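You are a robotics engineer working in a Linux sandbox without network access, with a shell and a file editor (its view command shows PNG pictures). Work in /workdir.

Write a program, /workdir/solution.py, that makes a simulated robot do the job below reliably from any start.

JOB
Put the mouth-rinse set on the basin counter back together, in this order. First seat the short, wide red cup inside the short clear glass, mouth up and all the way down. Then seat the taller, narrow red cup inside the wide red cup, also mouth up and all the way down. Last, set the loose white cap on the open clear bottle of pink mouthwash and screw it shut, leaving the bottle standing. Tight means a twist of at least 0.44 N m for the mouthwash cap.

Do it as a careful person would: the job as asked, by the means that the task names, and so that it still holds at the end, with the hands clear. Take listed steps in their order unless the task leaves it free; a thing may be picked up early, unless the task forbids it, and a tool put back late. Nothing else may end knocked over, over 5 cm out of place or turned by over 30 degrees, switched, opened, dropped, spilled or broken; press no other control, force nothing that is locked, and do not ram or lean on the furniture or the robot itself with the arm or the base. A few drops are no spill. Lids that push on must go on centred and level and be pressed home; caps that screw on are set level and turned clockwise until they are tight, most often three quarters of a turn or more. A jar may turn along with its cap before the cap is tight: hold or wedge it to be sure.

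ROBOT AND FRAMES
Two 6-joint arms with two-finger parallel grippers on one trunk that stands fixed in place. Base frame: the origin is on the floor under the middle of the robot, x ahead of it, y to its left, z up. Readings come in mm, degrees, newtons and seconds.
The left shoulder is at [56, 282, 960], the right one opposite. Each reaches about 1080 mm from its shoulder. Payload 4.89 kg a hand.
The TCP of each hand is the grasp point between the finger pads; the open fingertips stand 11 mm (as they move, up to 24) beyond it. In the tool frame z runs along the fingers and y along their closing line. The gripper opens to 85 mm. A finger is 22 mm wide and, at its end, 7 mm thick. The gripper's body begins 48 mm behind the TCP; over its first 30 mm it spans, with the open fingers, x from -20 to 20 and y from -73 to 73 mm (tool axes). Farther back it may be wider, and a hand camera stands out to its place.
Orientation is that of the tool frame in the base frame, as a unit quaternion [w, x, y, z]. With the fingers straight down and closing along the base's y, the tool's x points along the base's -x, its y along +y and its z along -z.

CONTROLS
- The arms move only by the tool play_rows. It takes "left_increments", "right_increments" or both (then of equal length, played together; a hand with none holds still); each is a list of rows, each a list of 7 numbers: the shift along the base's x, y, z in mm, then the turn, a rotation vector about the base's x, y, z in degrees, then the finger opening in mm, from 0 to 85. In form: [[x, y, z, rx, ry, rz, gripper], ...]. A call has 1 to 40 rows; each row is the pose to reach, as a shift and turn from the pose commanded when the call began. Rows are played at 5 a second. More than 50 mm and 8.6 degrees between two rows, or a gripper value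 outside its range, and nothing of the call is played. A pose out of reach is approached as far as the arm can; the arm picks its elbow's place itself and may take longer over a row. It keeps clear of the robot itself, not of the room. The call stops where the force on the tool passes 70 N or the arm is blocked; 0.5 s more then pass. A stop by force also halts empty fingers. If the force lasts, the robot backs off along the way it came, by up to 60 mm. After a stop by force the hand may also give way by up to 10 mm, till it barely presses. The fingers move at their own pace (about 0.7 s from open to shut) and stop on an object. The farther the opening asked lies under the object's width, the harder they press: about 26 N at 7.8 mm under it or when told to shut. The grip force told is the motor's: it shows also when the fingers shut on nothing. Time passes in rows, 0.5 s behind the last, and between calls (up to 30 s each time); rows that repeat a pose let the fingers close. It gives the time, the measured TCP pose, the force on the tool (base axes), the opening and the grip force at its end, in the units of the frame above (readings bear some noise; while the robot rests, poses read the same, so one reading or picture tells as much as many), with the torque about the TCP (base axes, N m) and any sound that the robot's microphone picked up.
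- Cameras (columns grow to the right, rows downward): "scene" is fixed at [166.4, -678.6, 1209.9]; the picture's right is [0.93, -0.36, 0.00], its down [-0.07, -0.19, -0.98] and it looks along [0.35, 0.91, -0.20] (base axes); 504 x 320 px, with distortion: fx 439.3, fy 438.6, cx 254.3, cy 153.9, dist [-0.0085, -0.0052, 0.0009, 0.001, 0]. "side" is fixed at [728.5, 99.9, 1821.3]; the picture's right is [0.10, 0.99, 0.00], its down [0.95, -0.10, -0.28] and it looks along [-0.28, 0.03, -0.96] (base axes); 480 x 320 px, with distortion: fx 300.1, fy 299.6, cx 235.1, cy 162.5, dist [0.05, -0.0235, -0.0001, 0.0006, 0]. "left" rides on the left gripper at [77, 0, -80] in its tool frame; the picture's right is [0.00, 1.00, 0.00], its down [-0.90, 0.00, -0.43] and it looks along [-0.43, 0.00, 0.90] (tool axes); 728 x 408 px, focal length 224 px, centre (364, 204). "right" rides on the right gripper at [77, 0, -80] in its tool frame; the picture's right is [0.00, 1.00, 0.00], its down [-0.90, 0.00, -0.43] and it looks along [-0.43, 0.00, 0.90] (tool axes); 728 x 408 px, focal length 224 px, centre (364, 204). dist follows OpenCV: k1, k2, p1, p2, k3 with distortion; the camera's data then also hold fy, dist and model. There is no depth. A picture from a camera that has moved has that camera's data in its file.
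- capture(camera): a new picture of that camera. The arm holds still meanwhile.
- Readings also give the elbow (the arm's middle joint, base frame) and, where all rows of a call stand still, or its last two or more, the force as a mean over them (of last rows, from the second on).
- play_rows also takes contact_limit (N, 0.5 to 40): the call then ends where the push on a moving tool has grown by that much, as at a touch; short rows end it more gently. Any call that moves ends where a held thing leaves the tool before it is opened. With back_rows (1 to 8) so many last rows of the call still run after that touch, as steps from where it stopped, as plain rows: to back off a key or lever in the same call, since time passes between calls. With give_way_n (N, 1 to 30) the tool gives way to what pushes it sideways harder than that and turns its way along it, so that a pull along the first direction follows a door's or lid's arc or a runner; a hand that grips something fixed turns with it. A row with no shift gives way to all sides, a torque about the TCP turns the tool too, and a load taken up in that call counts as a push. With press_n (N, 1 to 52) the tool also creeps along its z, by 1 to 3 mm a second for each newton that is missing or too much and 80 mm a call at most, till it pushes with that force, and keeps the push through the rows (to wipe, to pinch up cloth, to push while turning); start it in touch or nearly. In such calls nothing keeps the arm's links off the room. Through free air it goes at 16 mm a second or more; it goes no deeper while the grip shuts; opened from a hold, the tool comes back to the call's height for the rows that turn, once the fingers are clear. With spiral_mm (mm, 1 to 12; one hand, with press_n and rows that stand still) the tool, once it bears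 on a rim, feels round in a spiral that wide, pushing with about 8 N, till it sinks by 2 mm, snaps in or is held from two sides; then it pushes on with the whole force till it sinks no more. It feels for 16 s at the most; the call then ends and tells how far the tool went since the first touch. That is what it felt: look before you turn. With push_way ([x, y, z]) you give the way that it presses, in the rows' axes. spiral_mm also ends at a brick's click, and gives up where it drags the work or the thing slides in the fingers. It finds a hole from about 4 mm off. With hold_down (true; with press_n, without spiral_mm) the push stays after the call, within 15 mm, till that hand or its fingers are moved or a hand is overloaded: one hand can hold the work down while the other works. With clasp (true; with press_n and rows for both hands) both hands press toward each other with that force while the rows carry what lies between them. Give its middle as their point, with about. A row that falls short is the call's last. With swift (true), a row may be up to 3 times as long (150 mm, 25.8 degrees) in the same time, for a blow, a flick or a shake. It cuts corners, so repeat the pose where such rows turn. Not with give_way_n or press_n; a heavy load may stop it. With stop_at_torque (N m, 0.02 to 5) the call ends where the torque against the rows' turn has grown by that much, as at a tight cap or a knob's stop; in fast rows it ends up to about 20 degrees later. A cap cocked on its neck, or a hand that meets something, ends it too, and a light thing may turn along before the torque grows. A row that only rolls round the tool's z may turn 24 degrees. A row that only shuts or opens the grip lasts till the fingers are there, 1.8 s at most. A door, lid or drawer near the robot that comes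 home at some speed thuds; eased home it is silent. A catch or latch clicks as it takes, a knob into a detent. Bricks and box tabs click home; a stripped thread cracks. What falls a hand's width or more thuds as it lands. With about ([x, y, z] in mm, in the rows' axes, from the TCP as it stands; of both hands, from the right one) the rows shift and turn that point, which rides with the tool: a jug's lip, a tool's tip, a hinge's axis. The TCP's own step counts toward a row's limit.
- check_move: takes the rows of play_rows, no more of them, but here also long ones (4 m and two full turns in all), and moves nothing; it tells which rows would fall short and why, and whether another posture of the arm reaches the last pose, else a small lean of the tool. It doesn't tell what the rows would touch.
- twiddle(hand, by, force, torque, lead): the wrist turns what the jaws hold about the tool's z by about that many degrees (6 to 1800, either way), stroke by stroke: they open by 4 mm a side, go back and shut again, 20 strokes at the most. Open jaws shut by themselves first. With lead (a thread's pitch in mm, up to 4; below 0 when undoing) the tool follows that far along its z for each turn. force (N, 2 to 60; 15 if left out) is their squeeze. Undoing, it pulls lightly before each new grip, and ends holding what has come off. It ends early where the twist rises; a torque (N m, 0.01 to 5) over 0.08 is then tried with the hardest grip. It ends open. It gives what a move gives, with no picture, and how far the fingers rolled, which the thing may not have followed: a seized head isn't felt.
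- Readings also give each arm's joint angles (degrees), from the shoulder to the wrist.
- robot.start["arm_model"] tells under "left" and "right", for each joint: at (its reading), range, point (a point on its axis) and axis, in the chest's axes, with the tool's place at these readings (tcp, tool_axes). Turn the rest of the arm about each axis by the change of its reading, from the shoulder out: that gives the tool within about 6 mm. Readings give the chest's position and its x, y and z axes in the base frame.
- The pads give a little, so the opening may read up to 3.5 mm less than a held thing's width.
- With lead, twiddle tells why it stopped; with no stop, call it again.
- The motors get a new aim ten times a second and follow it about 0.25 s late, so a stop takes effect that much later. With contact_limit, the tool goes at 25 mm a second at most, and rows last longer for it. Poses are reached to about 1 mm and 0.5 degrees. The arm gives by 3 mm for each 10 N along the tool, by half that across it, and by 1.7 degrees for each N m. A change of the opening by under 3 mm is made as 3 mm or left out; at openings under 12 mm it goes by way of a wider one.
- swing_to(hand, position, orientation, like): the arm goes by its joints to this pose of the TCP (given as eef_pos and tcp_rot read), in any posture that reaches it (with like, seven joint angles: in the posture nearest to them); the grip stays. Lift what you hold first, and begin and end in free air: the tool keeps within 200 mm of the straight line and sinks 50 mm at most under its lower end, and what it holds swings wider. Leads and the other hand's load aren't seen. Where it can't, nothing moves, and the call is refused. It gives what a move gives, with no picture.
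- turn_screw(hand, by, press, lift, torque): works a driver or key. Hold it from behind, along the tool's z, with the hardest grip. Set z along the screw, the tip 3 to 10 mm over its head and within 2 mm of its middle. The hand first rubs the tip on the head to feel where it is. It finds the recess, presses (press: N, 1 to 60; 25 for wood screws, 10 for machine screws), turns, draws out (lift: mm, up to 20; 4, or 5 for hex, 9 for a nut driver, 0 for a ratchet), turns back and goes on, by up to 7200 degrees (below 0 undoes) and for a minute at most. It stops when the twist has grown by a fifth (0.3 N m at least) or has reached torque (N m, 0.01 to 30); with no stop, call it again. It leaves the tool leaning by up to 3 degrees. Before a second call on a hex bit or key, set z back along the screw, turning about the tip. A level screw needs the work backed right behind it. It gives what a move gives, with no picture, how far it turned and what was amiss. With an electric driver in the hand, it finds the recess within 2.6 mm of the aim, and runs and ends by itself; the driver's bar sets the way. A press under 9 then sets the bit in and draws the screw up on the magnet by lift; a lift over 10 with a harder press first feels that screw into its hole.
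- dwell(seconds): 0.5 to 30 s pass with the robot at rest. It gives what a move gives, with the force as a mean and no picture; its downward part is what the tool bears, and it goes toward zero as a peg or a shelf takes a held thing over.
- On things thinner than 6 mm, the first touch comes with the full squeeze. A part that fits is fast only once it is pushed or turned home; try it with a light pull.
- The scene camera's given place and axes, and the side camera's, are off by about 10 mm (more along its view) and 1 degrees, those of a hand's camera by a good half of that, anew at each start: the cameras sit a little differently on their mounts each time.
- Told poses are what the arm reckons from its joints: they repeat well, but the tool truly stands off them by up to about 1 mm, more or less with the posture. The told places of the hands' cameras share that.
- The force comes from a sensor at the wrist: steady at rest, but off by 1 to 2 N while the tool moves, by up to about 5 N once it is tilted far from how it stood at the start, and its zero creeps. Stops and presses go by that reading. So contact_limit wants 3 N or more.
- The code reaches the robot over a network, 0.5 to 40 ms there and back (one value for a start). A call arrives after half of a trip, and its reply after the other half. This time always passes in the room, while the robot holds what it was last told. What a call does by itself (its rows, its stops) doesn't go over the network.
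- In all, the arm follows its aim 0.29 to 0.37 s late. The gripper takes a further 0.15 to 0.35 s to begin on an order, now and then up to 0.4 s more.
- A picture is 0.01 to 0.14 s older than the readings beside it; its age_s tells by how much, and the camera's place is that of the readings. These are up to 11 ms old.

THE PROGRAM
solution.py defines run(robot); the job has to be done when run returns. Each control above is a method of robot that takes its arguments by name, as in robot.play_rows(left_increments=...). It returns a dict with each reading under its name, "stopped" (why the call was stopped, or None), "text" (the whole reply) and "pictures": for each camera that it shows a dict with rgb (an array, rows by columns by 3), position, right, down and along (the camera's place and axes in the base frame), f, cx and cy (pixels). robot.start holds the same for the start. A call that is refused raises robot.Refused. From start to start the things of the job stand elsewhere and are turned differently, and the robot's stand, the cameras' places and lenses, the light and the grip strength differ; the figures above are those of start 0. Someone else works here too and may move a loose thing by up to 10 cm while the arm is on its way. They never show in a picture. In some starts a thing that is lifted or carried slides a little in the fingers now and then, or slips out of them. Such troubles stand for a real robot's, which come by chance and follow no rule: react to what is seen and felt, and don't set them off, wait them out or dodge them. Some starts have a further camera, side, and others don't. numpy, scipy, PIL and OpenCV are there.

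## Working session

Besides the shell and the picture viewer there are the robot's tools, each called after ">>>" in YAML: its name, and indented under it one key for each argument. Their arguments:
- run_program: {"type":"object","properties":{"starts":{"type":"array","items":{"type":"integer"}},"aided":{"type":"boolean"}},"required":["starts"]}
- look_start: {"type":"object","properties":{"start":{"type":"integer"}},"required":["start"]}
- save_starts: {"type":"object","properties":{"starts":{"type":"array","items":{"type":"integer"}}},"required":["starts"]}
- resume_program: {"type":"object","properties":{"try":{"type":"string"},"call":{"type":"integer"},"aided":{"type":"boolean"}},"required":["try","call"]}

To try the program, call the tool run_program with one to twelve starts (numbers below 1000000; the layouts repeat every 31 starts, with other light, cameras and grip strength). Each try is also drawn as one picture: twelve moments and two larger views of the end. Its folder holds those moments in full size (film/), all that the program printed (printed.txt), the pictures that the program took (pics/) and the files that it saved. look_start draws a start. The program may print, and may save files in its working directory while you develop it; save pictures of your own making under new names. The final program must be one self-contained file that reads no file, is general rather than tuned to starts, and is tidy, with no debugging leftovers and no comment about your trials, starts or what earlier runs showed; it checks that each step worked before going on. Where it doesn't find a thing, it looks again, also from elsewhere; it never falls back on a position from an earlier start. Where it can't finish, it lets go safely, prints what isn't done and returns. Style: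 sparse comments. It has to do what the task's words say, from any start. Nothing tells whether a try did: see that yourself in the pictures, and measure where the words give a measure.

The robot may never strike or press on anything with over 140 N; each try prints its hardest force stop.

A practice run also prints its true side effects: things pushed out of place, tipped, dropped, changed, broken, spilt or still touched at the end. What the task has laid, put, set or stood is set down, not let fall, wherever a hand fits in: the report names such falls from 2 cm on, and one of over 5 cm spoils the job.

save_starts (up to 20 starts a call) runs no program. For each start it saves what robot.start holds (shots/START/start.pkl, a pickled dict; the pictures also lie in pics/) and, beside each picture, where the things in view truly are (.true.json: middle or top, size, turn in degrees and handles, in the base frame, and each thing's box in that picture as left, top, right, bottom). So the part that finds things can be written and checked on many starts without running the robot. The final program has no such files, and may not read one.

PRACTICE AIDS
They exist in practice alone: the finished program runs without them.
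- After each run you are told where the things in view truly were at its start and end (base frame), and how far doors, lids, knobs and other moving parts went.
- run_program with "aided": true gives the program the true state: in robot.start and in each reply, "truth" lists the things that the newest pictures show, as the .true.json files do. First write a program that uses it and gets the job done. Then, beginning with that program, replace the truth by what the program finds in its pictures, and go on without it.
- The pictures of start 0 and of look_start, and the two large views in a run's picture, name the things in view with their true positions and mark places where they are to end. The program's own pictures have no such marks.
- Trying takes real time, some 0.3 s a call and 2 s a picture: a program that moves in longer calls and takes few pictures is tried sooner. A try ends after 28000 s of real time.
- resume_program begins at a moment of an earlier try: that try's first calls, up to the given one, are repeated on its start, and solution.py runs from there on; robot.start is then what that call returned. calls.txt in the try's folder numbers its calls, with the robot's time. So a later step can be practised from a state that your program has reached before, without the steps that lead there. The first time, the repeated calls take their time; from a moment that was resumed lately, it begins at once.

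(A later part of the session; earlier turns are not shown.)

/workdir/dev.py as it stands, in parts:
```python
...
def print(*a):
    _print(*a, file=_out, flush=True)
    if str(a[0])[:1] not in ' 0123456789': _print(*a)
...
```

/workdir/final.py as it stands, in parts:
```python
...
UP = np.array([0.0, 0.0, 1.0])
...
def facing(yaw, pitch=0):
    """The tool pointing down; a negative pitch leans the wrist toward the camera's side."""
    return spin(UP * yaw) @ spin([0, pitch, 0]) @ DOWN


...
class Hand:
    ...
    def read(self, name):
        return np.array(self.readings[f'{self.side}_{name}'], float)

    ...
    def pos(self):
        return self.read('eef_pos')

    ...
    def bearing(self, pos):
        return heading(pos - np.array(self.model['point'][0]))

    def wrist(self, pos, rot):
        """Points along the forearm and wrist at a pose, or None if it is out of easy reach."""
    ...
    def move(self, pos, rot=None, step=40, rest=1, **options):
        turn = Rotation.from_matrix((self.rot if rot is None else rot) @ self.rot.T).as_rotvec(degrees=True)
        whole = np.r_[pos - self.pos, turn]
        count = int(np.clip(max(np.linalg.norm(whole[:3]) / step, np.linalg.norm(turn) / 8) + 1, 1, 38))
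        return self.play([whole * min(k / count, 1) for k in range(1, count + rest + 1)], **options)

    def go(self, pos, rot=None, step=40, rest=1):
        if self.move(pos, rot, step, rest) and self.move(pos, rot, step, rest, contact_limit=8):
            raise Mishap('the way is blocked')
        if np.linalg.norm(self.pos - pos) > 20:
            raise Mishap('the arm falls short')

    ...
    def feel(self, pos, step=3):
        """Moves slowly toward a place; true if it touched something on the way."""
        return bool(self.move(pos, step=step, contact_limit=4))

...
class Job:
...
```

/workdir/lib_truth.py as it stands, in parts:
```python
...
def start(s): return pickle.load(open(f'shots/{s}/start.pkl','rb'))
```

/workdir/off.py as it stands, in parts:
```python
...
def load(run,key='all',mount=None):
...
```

```bash
cd /workdir && for s in 32 33 34 39 42 45 50 41 40 31; do echo == $s; sed -n '/DROPPED/,/set_cap  /p' runs/023_start$s/dev.txt | grep -v -e 'in_place True' -e ' set_cap' -e ' find ' -e 'measure_b' -e 'follow_l' -e reach_for -e 'capped F' -e 'stand_up  ' | sed 's/  */ /g; s/row \([0-9]*\) (right hand): the force on the tool/r\1/; s/changed by as much.*/touch/' | cut -c1-130 | head -24; done
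```

```text
== 32
 DROPPED 3 3 8 [602.4 -69.5 958.1]
Looking again, since dev drop.
262s [161] #57 inspect False cap [399.3 49.1 843.1] t0 s0.86 err [-40.7 224.1 28.1] t129
Stopped, since the cap is lost. Not done: shut the bottle, check the cups.
291s [180] #65 withdraw 
== 33
 DROPPED 3 4 8 [685.7 -96. 958. ]
Looking again, since dev drop.
Stopped, since the cap is lost. Not done: shut the bottle, check the cups.
268s [173] #62 withdraw 
== 34
 DROPPED 3 2 7 [570.2 57.7 958.6]
Looking again, since dev drop.
170s [113] #40 inspect True cap [661.5 299.8 716.6] t132 s0.60 err [ 1.5 -0.2 0.6] t140
 [116] r [658.2, 299.5, 726.4] F [-0.7, -0.6, 0.6] Tz 0.04 op 60.7 85.1 
 [121] r [396.7, 144.9, 860.6] F [-0.6, -1.3, 1.5] Tz 0.05 op 41.6 85.1 r17 touch
198s [123] #40 put_down 
208s [131] #44 inspect True cap [392.9 140.7 844.7] t99 s0.49 err [-0.1 -0.3 0.7] t99
 [134] r [396.2, 144.2, 852.3] F [-0.8, 1.1, -0.2] Tz 0.11 op 62.3 85.1 
 [137] r [397.5, 146.8, 860.6] F [-0.8, -1.0, 1.2] Tz 0.02 op 41.6 85.1 r15 touch
235s [139] #44 put_down 
245s [147] #48 inspect False cap [400.9 149.3 852.5] t39 s0.00 err [-21.1 -84.7 8.5] t180
245s [147] #48 stand_up ! cap [400.9 149.3 852.5] t39 s0.00 err [-21.1 -84.7 8.5] t180
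Looking again, since the cap rolled away.
294s [173] #59 inspect True cap [421.7 233.4 843.8] t180 s0.42 err [-0.3 -0.6 -0.2] t180
 [176] r [419.0, 235.5, 850.7] F [-1.1, 0.2, -0.3] Tz 0.06 op 61.2 85.1 
 [182] r [400.3, 155.8, 847.7] F [-1.8, 1.8, 0.6] Tz 0.2 op 41.2 85.1 r19 touch
325s [184] #59 put_down 
337s [192] #63 inspect True cap [396.7 145.8 844.7] t99 s0.52 err [-0.3 -0.2 0.7] t99
 [196] r [397.1, 140.7, 855.1] F [-0.7, -1.2, 0.7] Tz -0.06 op 62.1 85.1 
 [201] r [399.8, 159.7, 850.8] F [-1.8, 1.3, 0.1] Tz 0.25 op 42.1 85.1 r19 touch
370s [203] #63 put_down 
382s [211] #67 inspect True cap [401.7 150.5 843.8] t0 s0.53 err [-0.3 -0.5 -0.2] t0
 [228] r [401.0, 150.5, 850.9] F [-0.6, -0.7, 0.3] Tz 0.02 op 65.5 85.1 
 [240] r [748.5, -20.9, 1037.4] F [-0.2, -1.3, 0.2] Tz 0.01 op 41.6 85.1 r15 touch
== 39
 DROPPED 3 1 8 [534.5 -34.9 958.3]
Looking again, since dev drop.
191s [128] #41 inspect True cap [667.3 201.3 715.5] t125 s0.66 err [-1.7 0.3 -1.5] t128
 [131] r [650.8, 201.7, 778.0] F [-0.3, 0.4, -1.0] Tz -0.05 op 61.1 85.1 r3 touch
205s [133] #41 stand_up ! cap [667.3 201.3 715.5] t125 s0.66 err [-1.7 0.3 -1.5] t128
Looking again, since the fingers missed the cap.
239s [155] #49 inspect True cap [667.2 201.9 716.4] t126 s0.66 err [-1.8 0.9 -0.6] t128
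 [158] r [650.1, 201.4, 780.8] F [0.2, 0.0, 0.3] Tz -0.07 op 61.1 85.1 r2 touch
253s [160] #49 stand_up ! cap [667.2 201.9 716.4] t126 s0.66 err [-1.8 0.9 -0.6] t128
Looking again, since the fingers missed the cap.
288s [181] #57 inspect True cap [667.7 201.4 715.7] t126 s0.63 err [-1.3 0.4 -1.3] t128
 [184] r [650.0, 201.3, 779.7] F [0.6, 1.1, 1.1] Tz -0.07 op 61.1 85.1 r2 touch
301s [186] #57 stand_up ! cap [667.7 201.4 715.7] t126 s0.63 err [-1.3 0.4 -1.3] t128
Looking again, since the fingers missed the cap.
335s [208] #65 inspect True cap [667.8 201.4 715.6] t126 s0.65 err [-1.2 0.4 -1.4] t128
 [210] r [649.2, 201.8, 786.6] F [0.3, 1.3, 0.8] Tz -0.08 op 61.1 85.1 r8 passed its limit at 70
 [211] r [650.0, 202.2, 785.8] F [0.3, 0.3, 0.1] Tz -0.04 op 61.1 85.1 r2 touch
346s [211] #65 stand_up ! cap [667.8 201.4 715.6] t126 s0.65 err [-1.2 0.4 -1.4] t128
Looking again, since the way is blocked.
378s [232] #73 inspect True cap [667.1 201. 715.5] t123 s0.63 err [-1.9 -0. -1.5] t128
 [235] r [664.6, 201.4, 727.7] F [0.5, 0.9, 0.3] Tz -0.04 op 61.1 85.1 
 [240] r [408.8, 61.0, 860.2] F [-2.7, -0.7, 2.1] Tz 0.09 op 41.6 85.1 r15 touch
408s [242] #73 put_down 
420s [250] #77 inspect True cap [377. 1.2 843.3] t180 s0.47 err [-1. 0.2 -0.7] t180
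== 42
 DROPPED 5 1 5 [ 646.2 -64.2 1070.5]
Looking again, since dev drop.
239s [165] #55 inspect False cap [348.3 99.2 842.6] t0 s0.83 err [-296.7 164.2 -78.4] t0
296s [196] #67 inspect False cap [348.3 99.2 842.6] t0 s0.83 err [-296.7 164.2 -78.4] t0
350s [223] #79 inspect False cap [348.3 99.2 842.6] t0 s0.83 err [-296.7 164.2 -78.4] t0
 [233] r [673.7, -149.5, 1081.0] F [-0.1, -1.2, -0.4] Tz -0.06 op 85.2 85.2 row 10 (right hand): the arm was blocked; the commande
Stopped, since the cap is lost. Not done: shut the bottle, check the cups.
376s [240] #87 withdraw 
== 45
 DROPPED 5 1 5 [ 741.2 2.3 1072.6]
Looking again, since dev drop.
221s [145] #52 inspect True cap [ 769.1 -110. 845.1] t99 s0.43 err [ 0.1 -1. 1.1] t99
 [150] r [769.1, -110.2, 850.1] F [0.8, 0.8, 0.4] Tz 0.02 op 61.3 85.1 
 [158] r [453.6, 102.5, 853.8] F [-2.4, 2.7, 4.5] Tz 0.43 op 41.7 85.1 r18 touch
257s [160] #52 put_down ! 
257s [160] #52 stand_up ! cap [449.8 100. 851.7] t37 s0.00 err [-23.2 -13. 7.7] t0
Looking again, since the arm falls short.
296s [184] #62 inspect True cap [472.8 112.9 844.3] t0 s0.48 err [-0.2 -0.1 0.3] t0
 [199] r [472.0, 112.8, 851.5] F [0.7, 0.5, -0.1] Tz 0.02 op 66.4 85.1 
 [211] r [830.1, -28.1, 1037.7] F [0.4, 0.2, 0.5] Tz 0.06 op 42.0 85.1 r15 touch
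== 50
 DROPPED 3 3 9 [629.1 -14.5 957.5]
Looking again, since dev drop.
276s [184] #67 inspect True cap [655.4 -54.9 843.8] t99 s0.43 err [-0.6 0.1 -0.2] t99
 [188] r [655.4, -54.7, 849.3] F [-0.4, 0.4, -0.2] Tz 0.0 op 61.2 85.1 
 [193] r [451.6, 104.5, 854.1] F [0.6, 0.2, 2.1] Tz -0.15 op 40.9 85.1 r16 touch
309s [195] #67 put_down 
321s [203] #71 inspect True cap [468.9 1.3 843.8] t99 s0.49 err [-0.1 -0.7 -0.2] t99
 [206] r [466.4, 4.0, 850.9] F [-0.1, 0.4, 0.5] Tz -0.06 op 61.9 85.1 
 [211] r [455.8, 104.1, 849.7] F [0.2, 0.5, 0.9] Tz -0.03 op 41.2 85.1 r19 touch
350s [213] #71 put_down ! 
350s [213] #71 stand_up ! cap [449.8 100. 846.1] t7 s0.00 err [-3.2 -2. 2.1] t0
Looking again, since the arm falls short.
393s [240] #82 inspect True cap [452.2 102.1 842.9] t0 s0.53 err [-0.8 0.1 -1.1] t0
 [257] r [452.3, 102.1, 849.9] F [0.1, 0.0, 0.0] Tz 0.0 op 66.1 85.1 
 SLID [262] [-0.6 0.2 5.2] [ 0.6 -0.4 0.2] tilt 1
 [269] r [829.8, -119.7, 1031.1] F [-0.2, -0.2, 0.8] Tz 0.0 op 40.9 85.1 r15 touch
== 41
 DROPPED 3 1 7 [525.1 76.6 958.8]
Looking again, since dev drop.
195s [128] #42 inspect True cap [557.7 -12.7 844.8] t99 s0.47 err [-0.3 -0.7 0.8] t99
 [132] r [557.5, -12.6, 849.8] F [0.1, -0.4, 1.1] Tz 0.02 op 61.0 85.1 
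 [138] r [403.5, 151.0, 853.4] F [-0.2, 0.4, 2.2] Tz 0.03 op 41.1 85.1 r16 touch
232s [140] #42 put_down 
244s [148] #46 inspect True cap [427.3 149.6 844. ] t0 s0.48 err [ 0.3 -0.4 -0. ] t0
 [165] r [426.7, 149.3, 851.0] F [-0.2, -0.2, 1.2] Tz 0.03 op 65.9 85.1 
 [177] r [728.3, -20.1, 1037.7] F [-0.9, -0.1, 2.0] Tz 0.01 op 42.2 85.1 r15 touch
== 40
 DROPPED 3 3 8 [603. 25.2 958.1]
Looking again, since dev drop.
239s [160] #55 inspect True cap [455.7 90.9 843.3] t0 s0.44 err [-0.3 -0.1 -0.7] t0
 [177] r [455.9, 91.0, 850.2] F [-0.1, -0.5, 0.5] Tz 0.02 op 66.5 85.1 
 [189] r [780.4, -29.5, 1036.7] F [0.0, 0.4, 0.4] Tz 0.0 op 41.2 85.1 r15 touch
== 31
 DROPPED 3 3 8 [603.1 76.5 957.9]
Looking again, since dev drop.
183s [119] #41 inspect True cap [511.1 108.3 842.8] t0 s0.50 err [ 0.1 0.3 -1.2] t0
 [134] r [510.7, 108.4, 849.2] F [-0.5, -0.8, 0.0] Tz -0.01 op 66.4 85.1 
 [146] r [780.9, 20.7, 1035.4] F [-0.6, 0.1, 0.3] Tz 0.01 op 42.0 85.1 r15 touch
```

```bash
cd /workdir && grep -n -e 'limit' -e heard -e blocked runs/023_start50/dev.txt | cut -c1-220; sed -n '/350s/,/393s/p' runs/023_start50/dev.txt | cut -c1-200;  python3 - <<'E'
import pickle,numpy as np
L=pickle.load(open('runs/023_start50/log.pkl','rb'))
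T={}
for i,e in enumerate(L):
    T.update({t['name']:t for t in e[4] or []})
    if 60<i<84: print(i,e[0],e[3]['time'],np.round(e[3]['right_joint angles']),e[3]['right_eef_pos'],T['short glass']['centre'],T['short glass']['tilt'],[l[:170] for l in e[3]['text'].split('\n') if 'reach' in l])
E
```

```text
92:   [371] r [515.9, 208.2, 1075.4] F [-0.4, -0.6, -0.3] Tz 0.0 op 85.1 85.1 row 7 (right hand): the force on the tool passed its limit at 70
350s [213] #71  put_down ! 
350s [213] #71 stand_up ! cap [449.8 100.  846.1] t7 s0.00 err [-3.2 -2.   2.1] t0
Looking again, since the arm falls short.
361s [221] #74 capped False cap [449.8 100.  846.1] t7 s0.00 err [-3.2 -2.   2.1] t0
393s [240] #82  inspect True cap [452.2 102.1 842.9] t0 s0.53 err [-0.8  0.1 -1.1] t0
61 find 256.6 [ 33.  28.   0.  71. 100.  95.  83.] [575.5, 49.4, 1034.3] [593.0, -24.0, 858.0] 91 []
62 find 259.6 [24. 44.  0. 39. 64. 88.  4.] [641.3, -9.4, 1049.0] [593.0, -24.0, 858.0] 91 []
63 find/inspect 267.7 [ 24.  20.   0.  94. 123.  94.  24.] [599.9, -55.6, 981.7] [593.0, -24.0, 858.0] 91 []
64 find/inspect 270.5 [ 16.  23.   0.  86. 112.  86. -54.] [640.6, -95.0, 985.0] [593.0, -24.0, 858.0] 91 []
65 find/inspect 272.8 [ 22.  39.   0.  56.  81.  93. -13.] [660.5, -50.9, 991.6] [593.0, -24.0, 858.0] 91 []
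66 find/inspect 276.1 [ 25.  28.   0.  79. 108.  94.  70.] [625.0, -24.6, 986.2] [593.0, -24.0, 858.0] 91 []
67 stand_up/inspect 313.0 [ 48.  16.   0.  96. 120.  97.  47.] [394.4, 99.6, 988.3] [593.0, -24.0, 858.0] 91 []
68 stand_up/inspect 315.9 [ 38.  15.   0.  97. 116.  87. -32.] [435.6, 59.7, 992.8] [593.0, -24.0, 858.0] 91 []
69 stand_up/inspect 318.2 [41. 31.  0. 68. 84. 89.  6.] [456.3, 104.3, 999.7] [593.0, -24.0, 858.0] 91 []
70 stand_up/inspect 321.4 [ 47.  24.   0.  83. 107.  95.  92.] [419.9, 130.5, 993.1] [593.0, -24.0, 858.0] 91 []
71 capped 356.4 [14. 48.  0. 32. 85. 99. 59.] [831.9, -120.1, 1086.9] [593.0, -24.0, 858.0] 91 []
72 capped 358.7 [ 13.  39.   0.  51. 104.  93.  13.] [827.6, -119.5, 1086.4] [593.0, -24.0, 858.0] 91 []
73 capped 361.1 [ 10.  44.   0.  39.  90.  83. -44.] [831.4, -117.1, 1086.0] [593.0, -24.0, 858.0] 91 []
74 find 366.7 [ 45.  16.   0.  86. 103.  90.  45.] [390.5, 102.3, 1039.7] [593.0, -24.0, 858.0] 91 []
75 find 369.3 [ 38.   8.   0.  99. 112.  88. -22.] [413.1, 30.2, 1034.3] [593.0, -24.0, 858.0] 91 []
76 find 374.0 [ 50.  26.   0.  74.  99.  95. 100.] [401.3, 165.9, 1033.5] [593.0, -24.0, 858.0] 91 []
77 find 377.1 [38. 34.  0. 56. 71. 84. 17.] [467.4, 107.3, 1050.0] [593.0, -24.0, 858.0] 91 []
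78 find/inspect 384.6 [ 48.  18.   0.  96. 121.  98.  47.] [397.4, 102.6, 979.8] [593.0, -24.0, 858.0] 91 []
79 find/inspect 387.5 [ 38.  16.   0.  97. 117.  87. -32.] [437.3, 62.0, 984.9] [593.0, -24.0, 858.0] 91 []
80 find/inspect 389.6 [41. 32.  0. 68. 85. 88.  5.] [459.0, 106.7, 991.3] [593.0, -24.0, 858.0] 91 []
81 find/inspect 392.8 [ 47.  25.   0.  83. 108.  95.  92.] [421.8, 134.0, 984.2] [593.0, -24.0, 858.0] 91 []
82 set_cap/measure_bottle 402.9 [16. 50.  0. 29. 81. 98. 76.] [820.5, -104.1, 1075.6] [593.0, -24.0, 858.0] 91 []
83 set_cap/measure_bottle 404.9 [ 16.  39.   0.  52. 102. 100.  40.] [804.9, -106.6, 1073.2] [593.0, -24.0, 858.0] 91 []
```

```bash
cd /workdir && python3 - <<'E'
import pickle,numpy as np
L=pickle.load(open('runs/023_start50/log.pkl','rb'))
T={}
for i,e in enumerate(L):
    T.update({t['name']:t for t in e[4] or []})
    if 42<i<62: print(i,e[0],e[3]['time'],e[3]['right_eef_pos'],T['short glass']['centre'],T['short glass']['tilt'],T['mouthwash cap']['centre'])
E
grep -n -B8 -A3 DROPPED runs/023_start50/dev.txt | cut -c1-170; sed -n 88,96p runs/023_start50/dev.txt | cut -c1-170
```

```text
43 nest 175.0 [752.4, -55.6, 895.5] [535.0, 27.0, 857.0] 0 [450.0, 100.0, 844.0]
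44 nest/follow_load 181.8 [534.6, -48.9, 1005.3] [535.0, 27.0, 857.0] 0 [450.0, 100.0, 844.0]
45 nest/in_place 181.8 [534.6, -48.9, 1005.3] [535.0, 27.0, 857.0] 0 [450.0, 100.0, 844.0]
46 seated 196.5 [489.3, 26.2, 1005.7] [535.0, 27.0, 857.0] 0 [450.0, 100.0, 844.0]
47 seated 199.4 [520.1, -4.6, 1008.9] [535.0, 27.0, 857.0] 0 [450.0, 100.0, 844.0]
48 seated 204.3 [514.7, 54.6, 1008.8] [535.0, 27.0, 857.0] 0 [450.0, 100.0, 844.0]
49 set_cap/measure_bottle 208.5 [820.7, -103.4, 1076.6] [535.0, 27.0, 857.0] 0 [450.0, 100.0, 844.0]
50 set_cap/measure_bottle 210.6 [804.3, -107.8, 1073.6] [535.0, 27.0, 857.0] 0 [450.0, 100.0, 844.0]
51 set_cap/measure_bottle 212.8 [802.9, -126.1, 1073.0] [535.0, 27.0, 857.0] 0 [450.0, 100.0, 844.0]
52 set_cap/measure_bottle 215.1 [819.8, -136.5, 1074.7] [535.0, 27.0, 857.0] 0 [450.0, 100.0, 844.0]
53 reach_for/in_place 220.8 [450.4, 99.8, 954.5] [535.0, 27.0, 857.0] 0 [450.0, 100.0, 844.0]
54 reach_for/in_place 222.5 [449.6, 100.0, 902.2] [535.0, 27.0, 857.0] 0 [450.0, 100.0, 844.0]
55 set_cap 228.5 [449.5, 100.0, 850.2] [535.0, 27.0, 857.0] 0 [450.0, 100.0, 845.0]
56 capped 239.5 [831.2, -120.8, 1086.8] [593.0, -24.0, 858.0] 91 [656.0, -55.0, 844.0]
57 capped 241.7 [828.3, -119.1, 1086.1] [593.0, -24.0, 858.0] 91 [656.0, -55.0, 844.0]
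58 capped 244.2 [831.4, -116.1, 1086.7] [593.0, -24.0, 858.0] 91 [656.0, -55.0, 844.0]
59 find 249.2 [564.5, -14.2, 1040.4] [593.0, -24.0, 858.0] 91 [656.0, -55.0, 844.0]
60 find 251.9 [587.6, -86.7, 1033.4] [593.0, -24.0, 858.0] 91 [656.0, -55.0, 844.0]
61 find 256.6 [575.5, 49.4, 1034.3] [593.0, -24.0, 858.0] 91 [656.0, -55.0, 844.0]
28-195s [128] #46 nest  tall cup [534.5  26.9 866.1] t0 s0.00 err [-0.5 -0.1 -0.9] t0
29-204s [135] #49 seated True glass [534.6  26.5 855.4] t0 s0.62 err [-0.4 -0.5 -1.6] t0
30-215s [144] #53  measure_bottle  bottle [ 829.9 -119.   921.5] t0 s0.53 err [-0.1  0.  -0.5] t0
31-221s [148] #54   in_place True cap [449.7  99.9 842.9] t0 s0.79 err [-0.3 -0.1 -1.1] t0
32-222s [150] #55   in_place True cap [449.5  99.9 842.9] t0 s0.82 err [-0.5 -0.1 -1.1] t0
33-   [152] r [449.5, 100.0, 850.2] F [-0.8, 1.0, -0.2] Tz 0.02 op 66.1 85.1 
34-226s [152] #55  reach_for  cap [449.5  99.9 842.9] t0 s0.82 err [-0.5 -0.1 -1.1] t0 | yaw 15 lean 0
35-  SLID [157] [-0.4 -0.2  6.1] [ 8.7 37.7 44.8] tilt 41
36:  DROPPED 3 3 9 [629.1 -14.5 957.5]
37-235s [158] #56 set_cap ! cap [449.5  99.9 842.9] t0 s0.82 err [-206.5  154.9   -1.1] t99
38-Looking again, since dev drop.
39-244s [165] #59 capped False cap [449.5  99.9 842.9] t0 s0.82 err [-206.5  154.9   -1.1] t99
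538s [322] #100 capped True cap [ 829.6 -119.3 1025.9] t1 s0.51 err [ 0.6  0.7 -2.1] t0
The cap is shut with 0.63 N m.
564s [341] #108   inspect False glass [534.6  26.5 855.4] t0 s0.62 err [-58.4  50.5  -2.6] t91
586s [359] #117   inspect False glass [534.6  26.5 855.4] t0 s0.62 err [-58.4  50.5  -2.6] t91
   [371] r [515.9, 208.2, 1075.4] F [-0.4, -0.6, -0.3] Tz 0.0 op 85.1 85.1 row 7 (right hand): the force on the tool passed its limit at 70
608s [377] #126   inspect False glass [534.6  26.5 855.4] t0 s0.62 err [-58.4  50.5  -2.6] t91
632s [395] #135   inspect False glass [534.6  26.5 855.4] t0 s0.62 err [-58.4  50.5  -2.6] t91
632s [395] #135  find ! glass [534.6  26.5 855.4] t0 s0.62 err [-58.4  50.5  -2.6] t91
632s [395] #135 seated ! glass [534.6  26.5 855.4] t0 s0.62 err [-58.4  50.5  -2.6] t91
```

```bash
cd /workdir && cat > probe.py <<'E'

def run(robot):
    np.set_printoptions(precision=1, suppress=True, linewidth=200)
    if 'arm_model' not in robot.start:
        import pickle
        robot.start['arm_model'] = None
    job = Job(robot); h = job.right
    def why(t): return [l[:200] for l in t.split('\n') if 'reach' in l or 'short' in l]
    print(h.pos, h.read('joint angles'), h.rot[:, 2], job.left.pos)
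    h.grip = 62
    h.move(h.pos + 100 * UP, step=25); print(h.pos, h.read('joint angles'), why(h.readings['text']))
    h.move(np.array([450, 100, 1000]), facing(20)); print(h.pos, h.read('joint angles'))
    for pitch in (62, 50, -42):
        out = []
        for turn in range(-120, 121, 30):
            rot = facing(h.bearing(np.array([450, 100, 850])) + turn, pitch)
            rv = Rotation.from_matrix(rot @ h.rot.T).as_rotvec(degrees=True)
            t = robot.check_move(right_increments=[[0, 0, -30, *rv, 60], [0, 0, -150, *rv, 60]])
            out.append((turn, h.wrist(np.array([450, 100, 850]), rot) is not None, t['text'][:150]))
        print(pitch, *out, sep='\n   ')
    print(t.keys())
    h.grip = 0
    for x, y in [(480, 275), (520, 275), (560, 275), (610, 275), (660, 275), (660, 200), (660, 140), (615, 100), (615, 60)]:
        h.go(np.array([x, y, 880]), facing(20), rest=2)
        h.feel(np.array([x, y, 690]), step=5)
        print('floor', x - 50, y + 50, round(h.pos[2] - 25, 1), h.readings['stopped'] is not None)
        h.go(np.array([x, y, 880]))
E
cat final.py probe.py > solution.py; grep -n "^15[6-9]\|^16[01]" runs/023_start45/calls.txt
```

```text
156:156 247.0 s play_rows
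157:157 248.9 s play_rows
158:158 252.9 s play_rows
159:159 255.0 s play_rows
160:160 256.7 s play_rows
161:161 259.7 s play_rows
```

>>> resume_program:
  try: "runs/023_start45"
  call: 159
  aided: true

```text
start 45: the program ran to its end; ended at 331 s after 56 calls; force stops 0; side effects: none; picture: runs/024_start45/film.png
truly, at the start (base frame, mm): wide rinse cup middle [408.0, -39.0, 849.0], turned 74.0 degrees; cup glass top [636.0, -58.0, 829.0], turned 179.0 degrees; tall rinse cup middle [756.0, -55.0, 858.0], turned -4.0 degrees; rinse cup top [408.0, -39.0, 828.0], turned 74.0 degrees; mouthwash bottle middle [830.0, -27.0, 922.0], turned -90.0 degrees; foam soap pump middle [873.0, -213.0, 980.0], slid to -0.0 (shut 0.0, open 7.0); foam soap pump collar middle [876.0, -210.0, 949.0], turned -90.0 degrees; mouthwash cap middle [450.0, 100.0, 844.0], turned -90.0 degrees; short glass middle [636.0, -58.0, 857.0], turned 179.0 degrees; foam soap dispenser middle [876.0, -210.0, 883.0], turned -90.0 degrees; toilet roll middle [864.0, -475.0, 878.0], turned -90.0 degrees
truly, at the end (base frame, mm): wide rinse cup middle [635.0, -59.0, 854.0], turned 74.0 degrees; cup glass top [636.0, -58.0, 829.0], turned 179.0 degrees; tall rinse cup middle [636.0, -60.0, 867.0], turned 39.0 degrees; rinse cup top [635.0, -59.0, 833.0], turned 74.0 degrees; mouthwash bottle middle [830.0, -27.0, 922.0], turned -90.0 degrees; short glass middle [636.0, -58.0, 857.0], turned 179.0 degrees; mouthwash cap middle [473.0, 113.0, 844.0], turned 50.0 degrees; towel ring top [346.0, 641.0, 1147.0], turned -90.0 degrees; face wash bottle middle [887.0, 69.0, 905.0], turned -18.0 degrees; face wash pump collar middle [887.0, 69.0, 989.0], turned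 -18.0 degrees; face wash pump middle [883.0, 69.0, 1021.0], slid to -0.0 (shut 0.0, open 8.0); faucet lever middle [840.0, 275.0, 928.0], turned to -0.0 degrees (shut 0.0, open 28.0); faucet temperature swivel middle [857.0, 275.0, 899.0], turned to -0.0 degrees (shut -45.0, open 45.0); ribbed fingertip towel middle [349.0, 641.0, 1071.0], its own corners [[277.0, 645.0, 980.0], [418.0, 640.0, 986.0], [417.0, 653.0, 985.0], [275.0, 650.0, 984.0]], 12% lying open; sprayer head middle [468.0, 620.0, 1083.0], turned -128.0 degrees; drain lift rod middle [898.0, 275.0, 863.0], slid to -0.0 (shut 0.0, open 22.0)
truly, parts that move: foam soap pump slides from 0 (shut) to 7 (open) mm: -0 at the start, -0 to -0 on the way, -0 at the end; bathroom cleaner trigger turns from 0 (shut) to 20 (open) degrees: -0 at the start, -0 to -0 on the way, -0 at the end; face wash pump slides from 0 (shut) to 8 (open) mm: -0 at the start, -0 to -0 on the way, -0 at the end; faucet lever turns from 0 (shut) to 28 (open) degrees: -0 at the start, -0 to -0 on the way, -0 at the end; faucet temperature swivel turns from -45 (shut) to 45 (open) degrees: -0 at the start, -0 to -0 on the way, -0 at the end; paper holder arm turns from 0 (shut) to 90 (open) degrees: 0 at the start, 0 to 0 on the way, 0 at the end; flush lever turns from 0 (shut) to 30 (open) degrees: -0 at the start, -0 to -0 on the way, -0 at the end; drain lift rod slides from 0 (shut) to 22 (open) mm: -0 at the start, -0 to -0 on the way, -0 at the end
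[453.6 102.3 854. ] [39.2 74.6  0.  18.  30.6 84.9  2.8] [-0.7 -0.5 -0.5] [ 289.4  419.8 1309.5]
[452.2 100.8 933.4] [39.1 77.1  0.   1.1 16.4 84.7  2.5] ['right hand out of reach, approached as far as the arm can: row 5 (row 5: joint 3 at its end (1 is at the shoulder); short by 21.0 mm and 0.0 degrees)']
[450.2  99.5 999.7] [ 41.2  22.2   0.   84.3 106.4  89.9  21.5]
62
   (-120, True, 'every row is in reach')
   (-90, True, 'every row is in reach')
   (-60, True, 'every row is in reach')
   (-30, True, 'every row is in reach')
   (0, True, 'right hand would fall short: row 1, 2 (row 1: joint 3 at its end (1 is at the shoulder); short by 3.0 mm and 6.0 degrees; another posture of the arm r')
   (30, True, 'every row is in reach')
   (60, True, 'every row is in reach')
   (90, True, 'every row is in reach')
   (120, True, 'every row is in reach')
50
   (-120, True, 'every row is in reach')
   (-90, True, 'every row is in reach')
   (-60, True, 'every row is in reach')
   (-30, True, 'every row is in reach')
   (0, True, 'every row is in reach')
   (30, True, 'every row is in reach')
   (60, True, 'every row is in reach')
   (90, True, 'every row is in reach')
   (120, True, 'every row is in reach')
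-42
   (-120, True, 'every row is in reach')
   (-90, True, 'every row is in reach')
   (-60, True, 'every row is in reach')
   (-30, True, 'every row is in reach')
   (0, True, 'every row is in reach')
   (30, True, 'every row is in reach')
   (60, True, 'every row is in reach')
   (90, True, 'every row is in reach')
   (120, True, 'every row is in reach')
dict_keys(['stopped', 'text', 'every row is in reach', 'truth', 'pictures'])
floor 430 325 823.8 True
floor 470 325 778.5 True
floor 510 325 738.4 True
floor 560 325 712.4 True
floor 610 325 705.2 True
floor 610 250 707.7 True
floor 610 190 725.3 True
floor 565 150 765.3 True
floor 565 110 823.5 True
```

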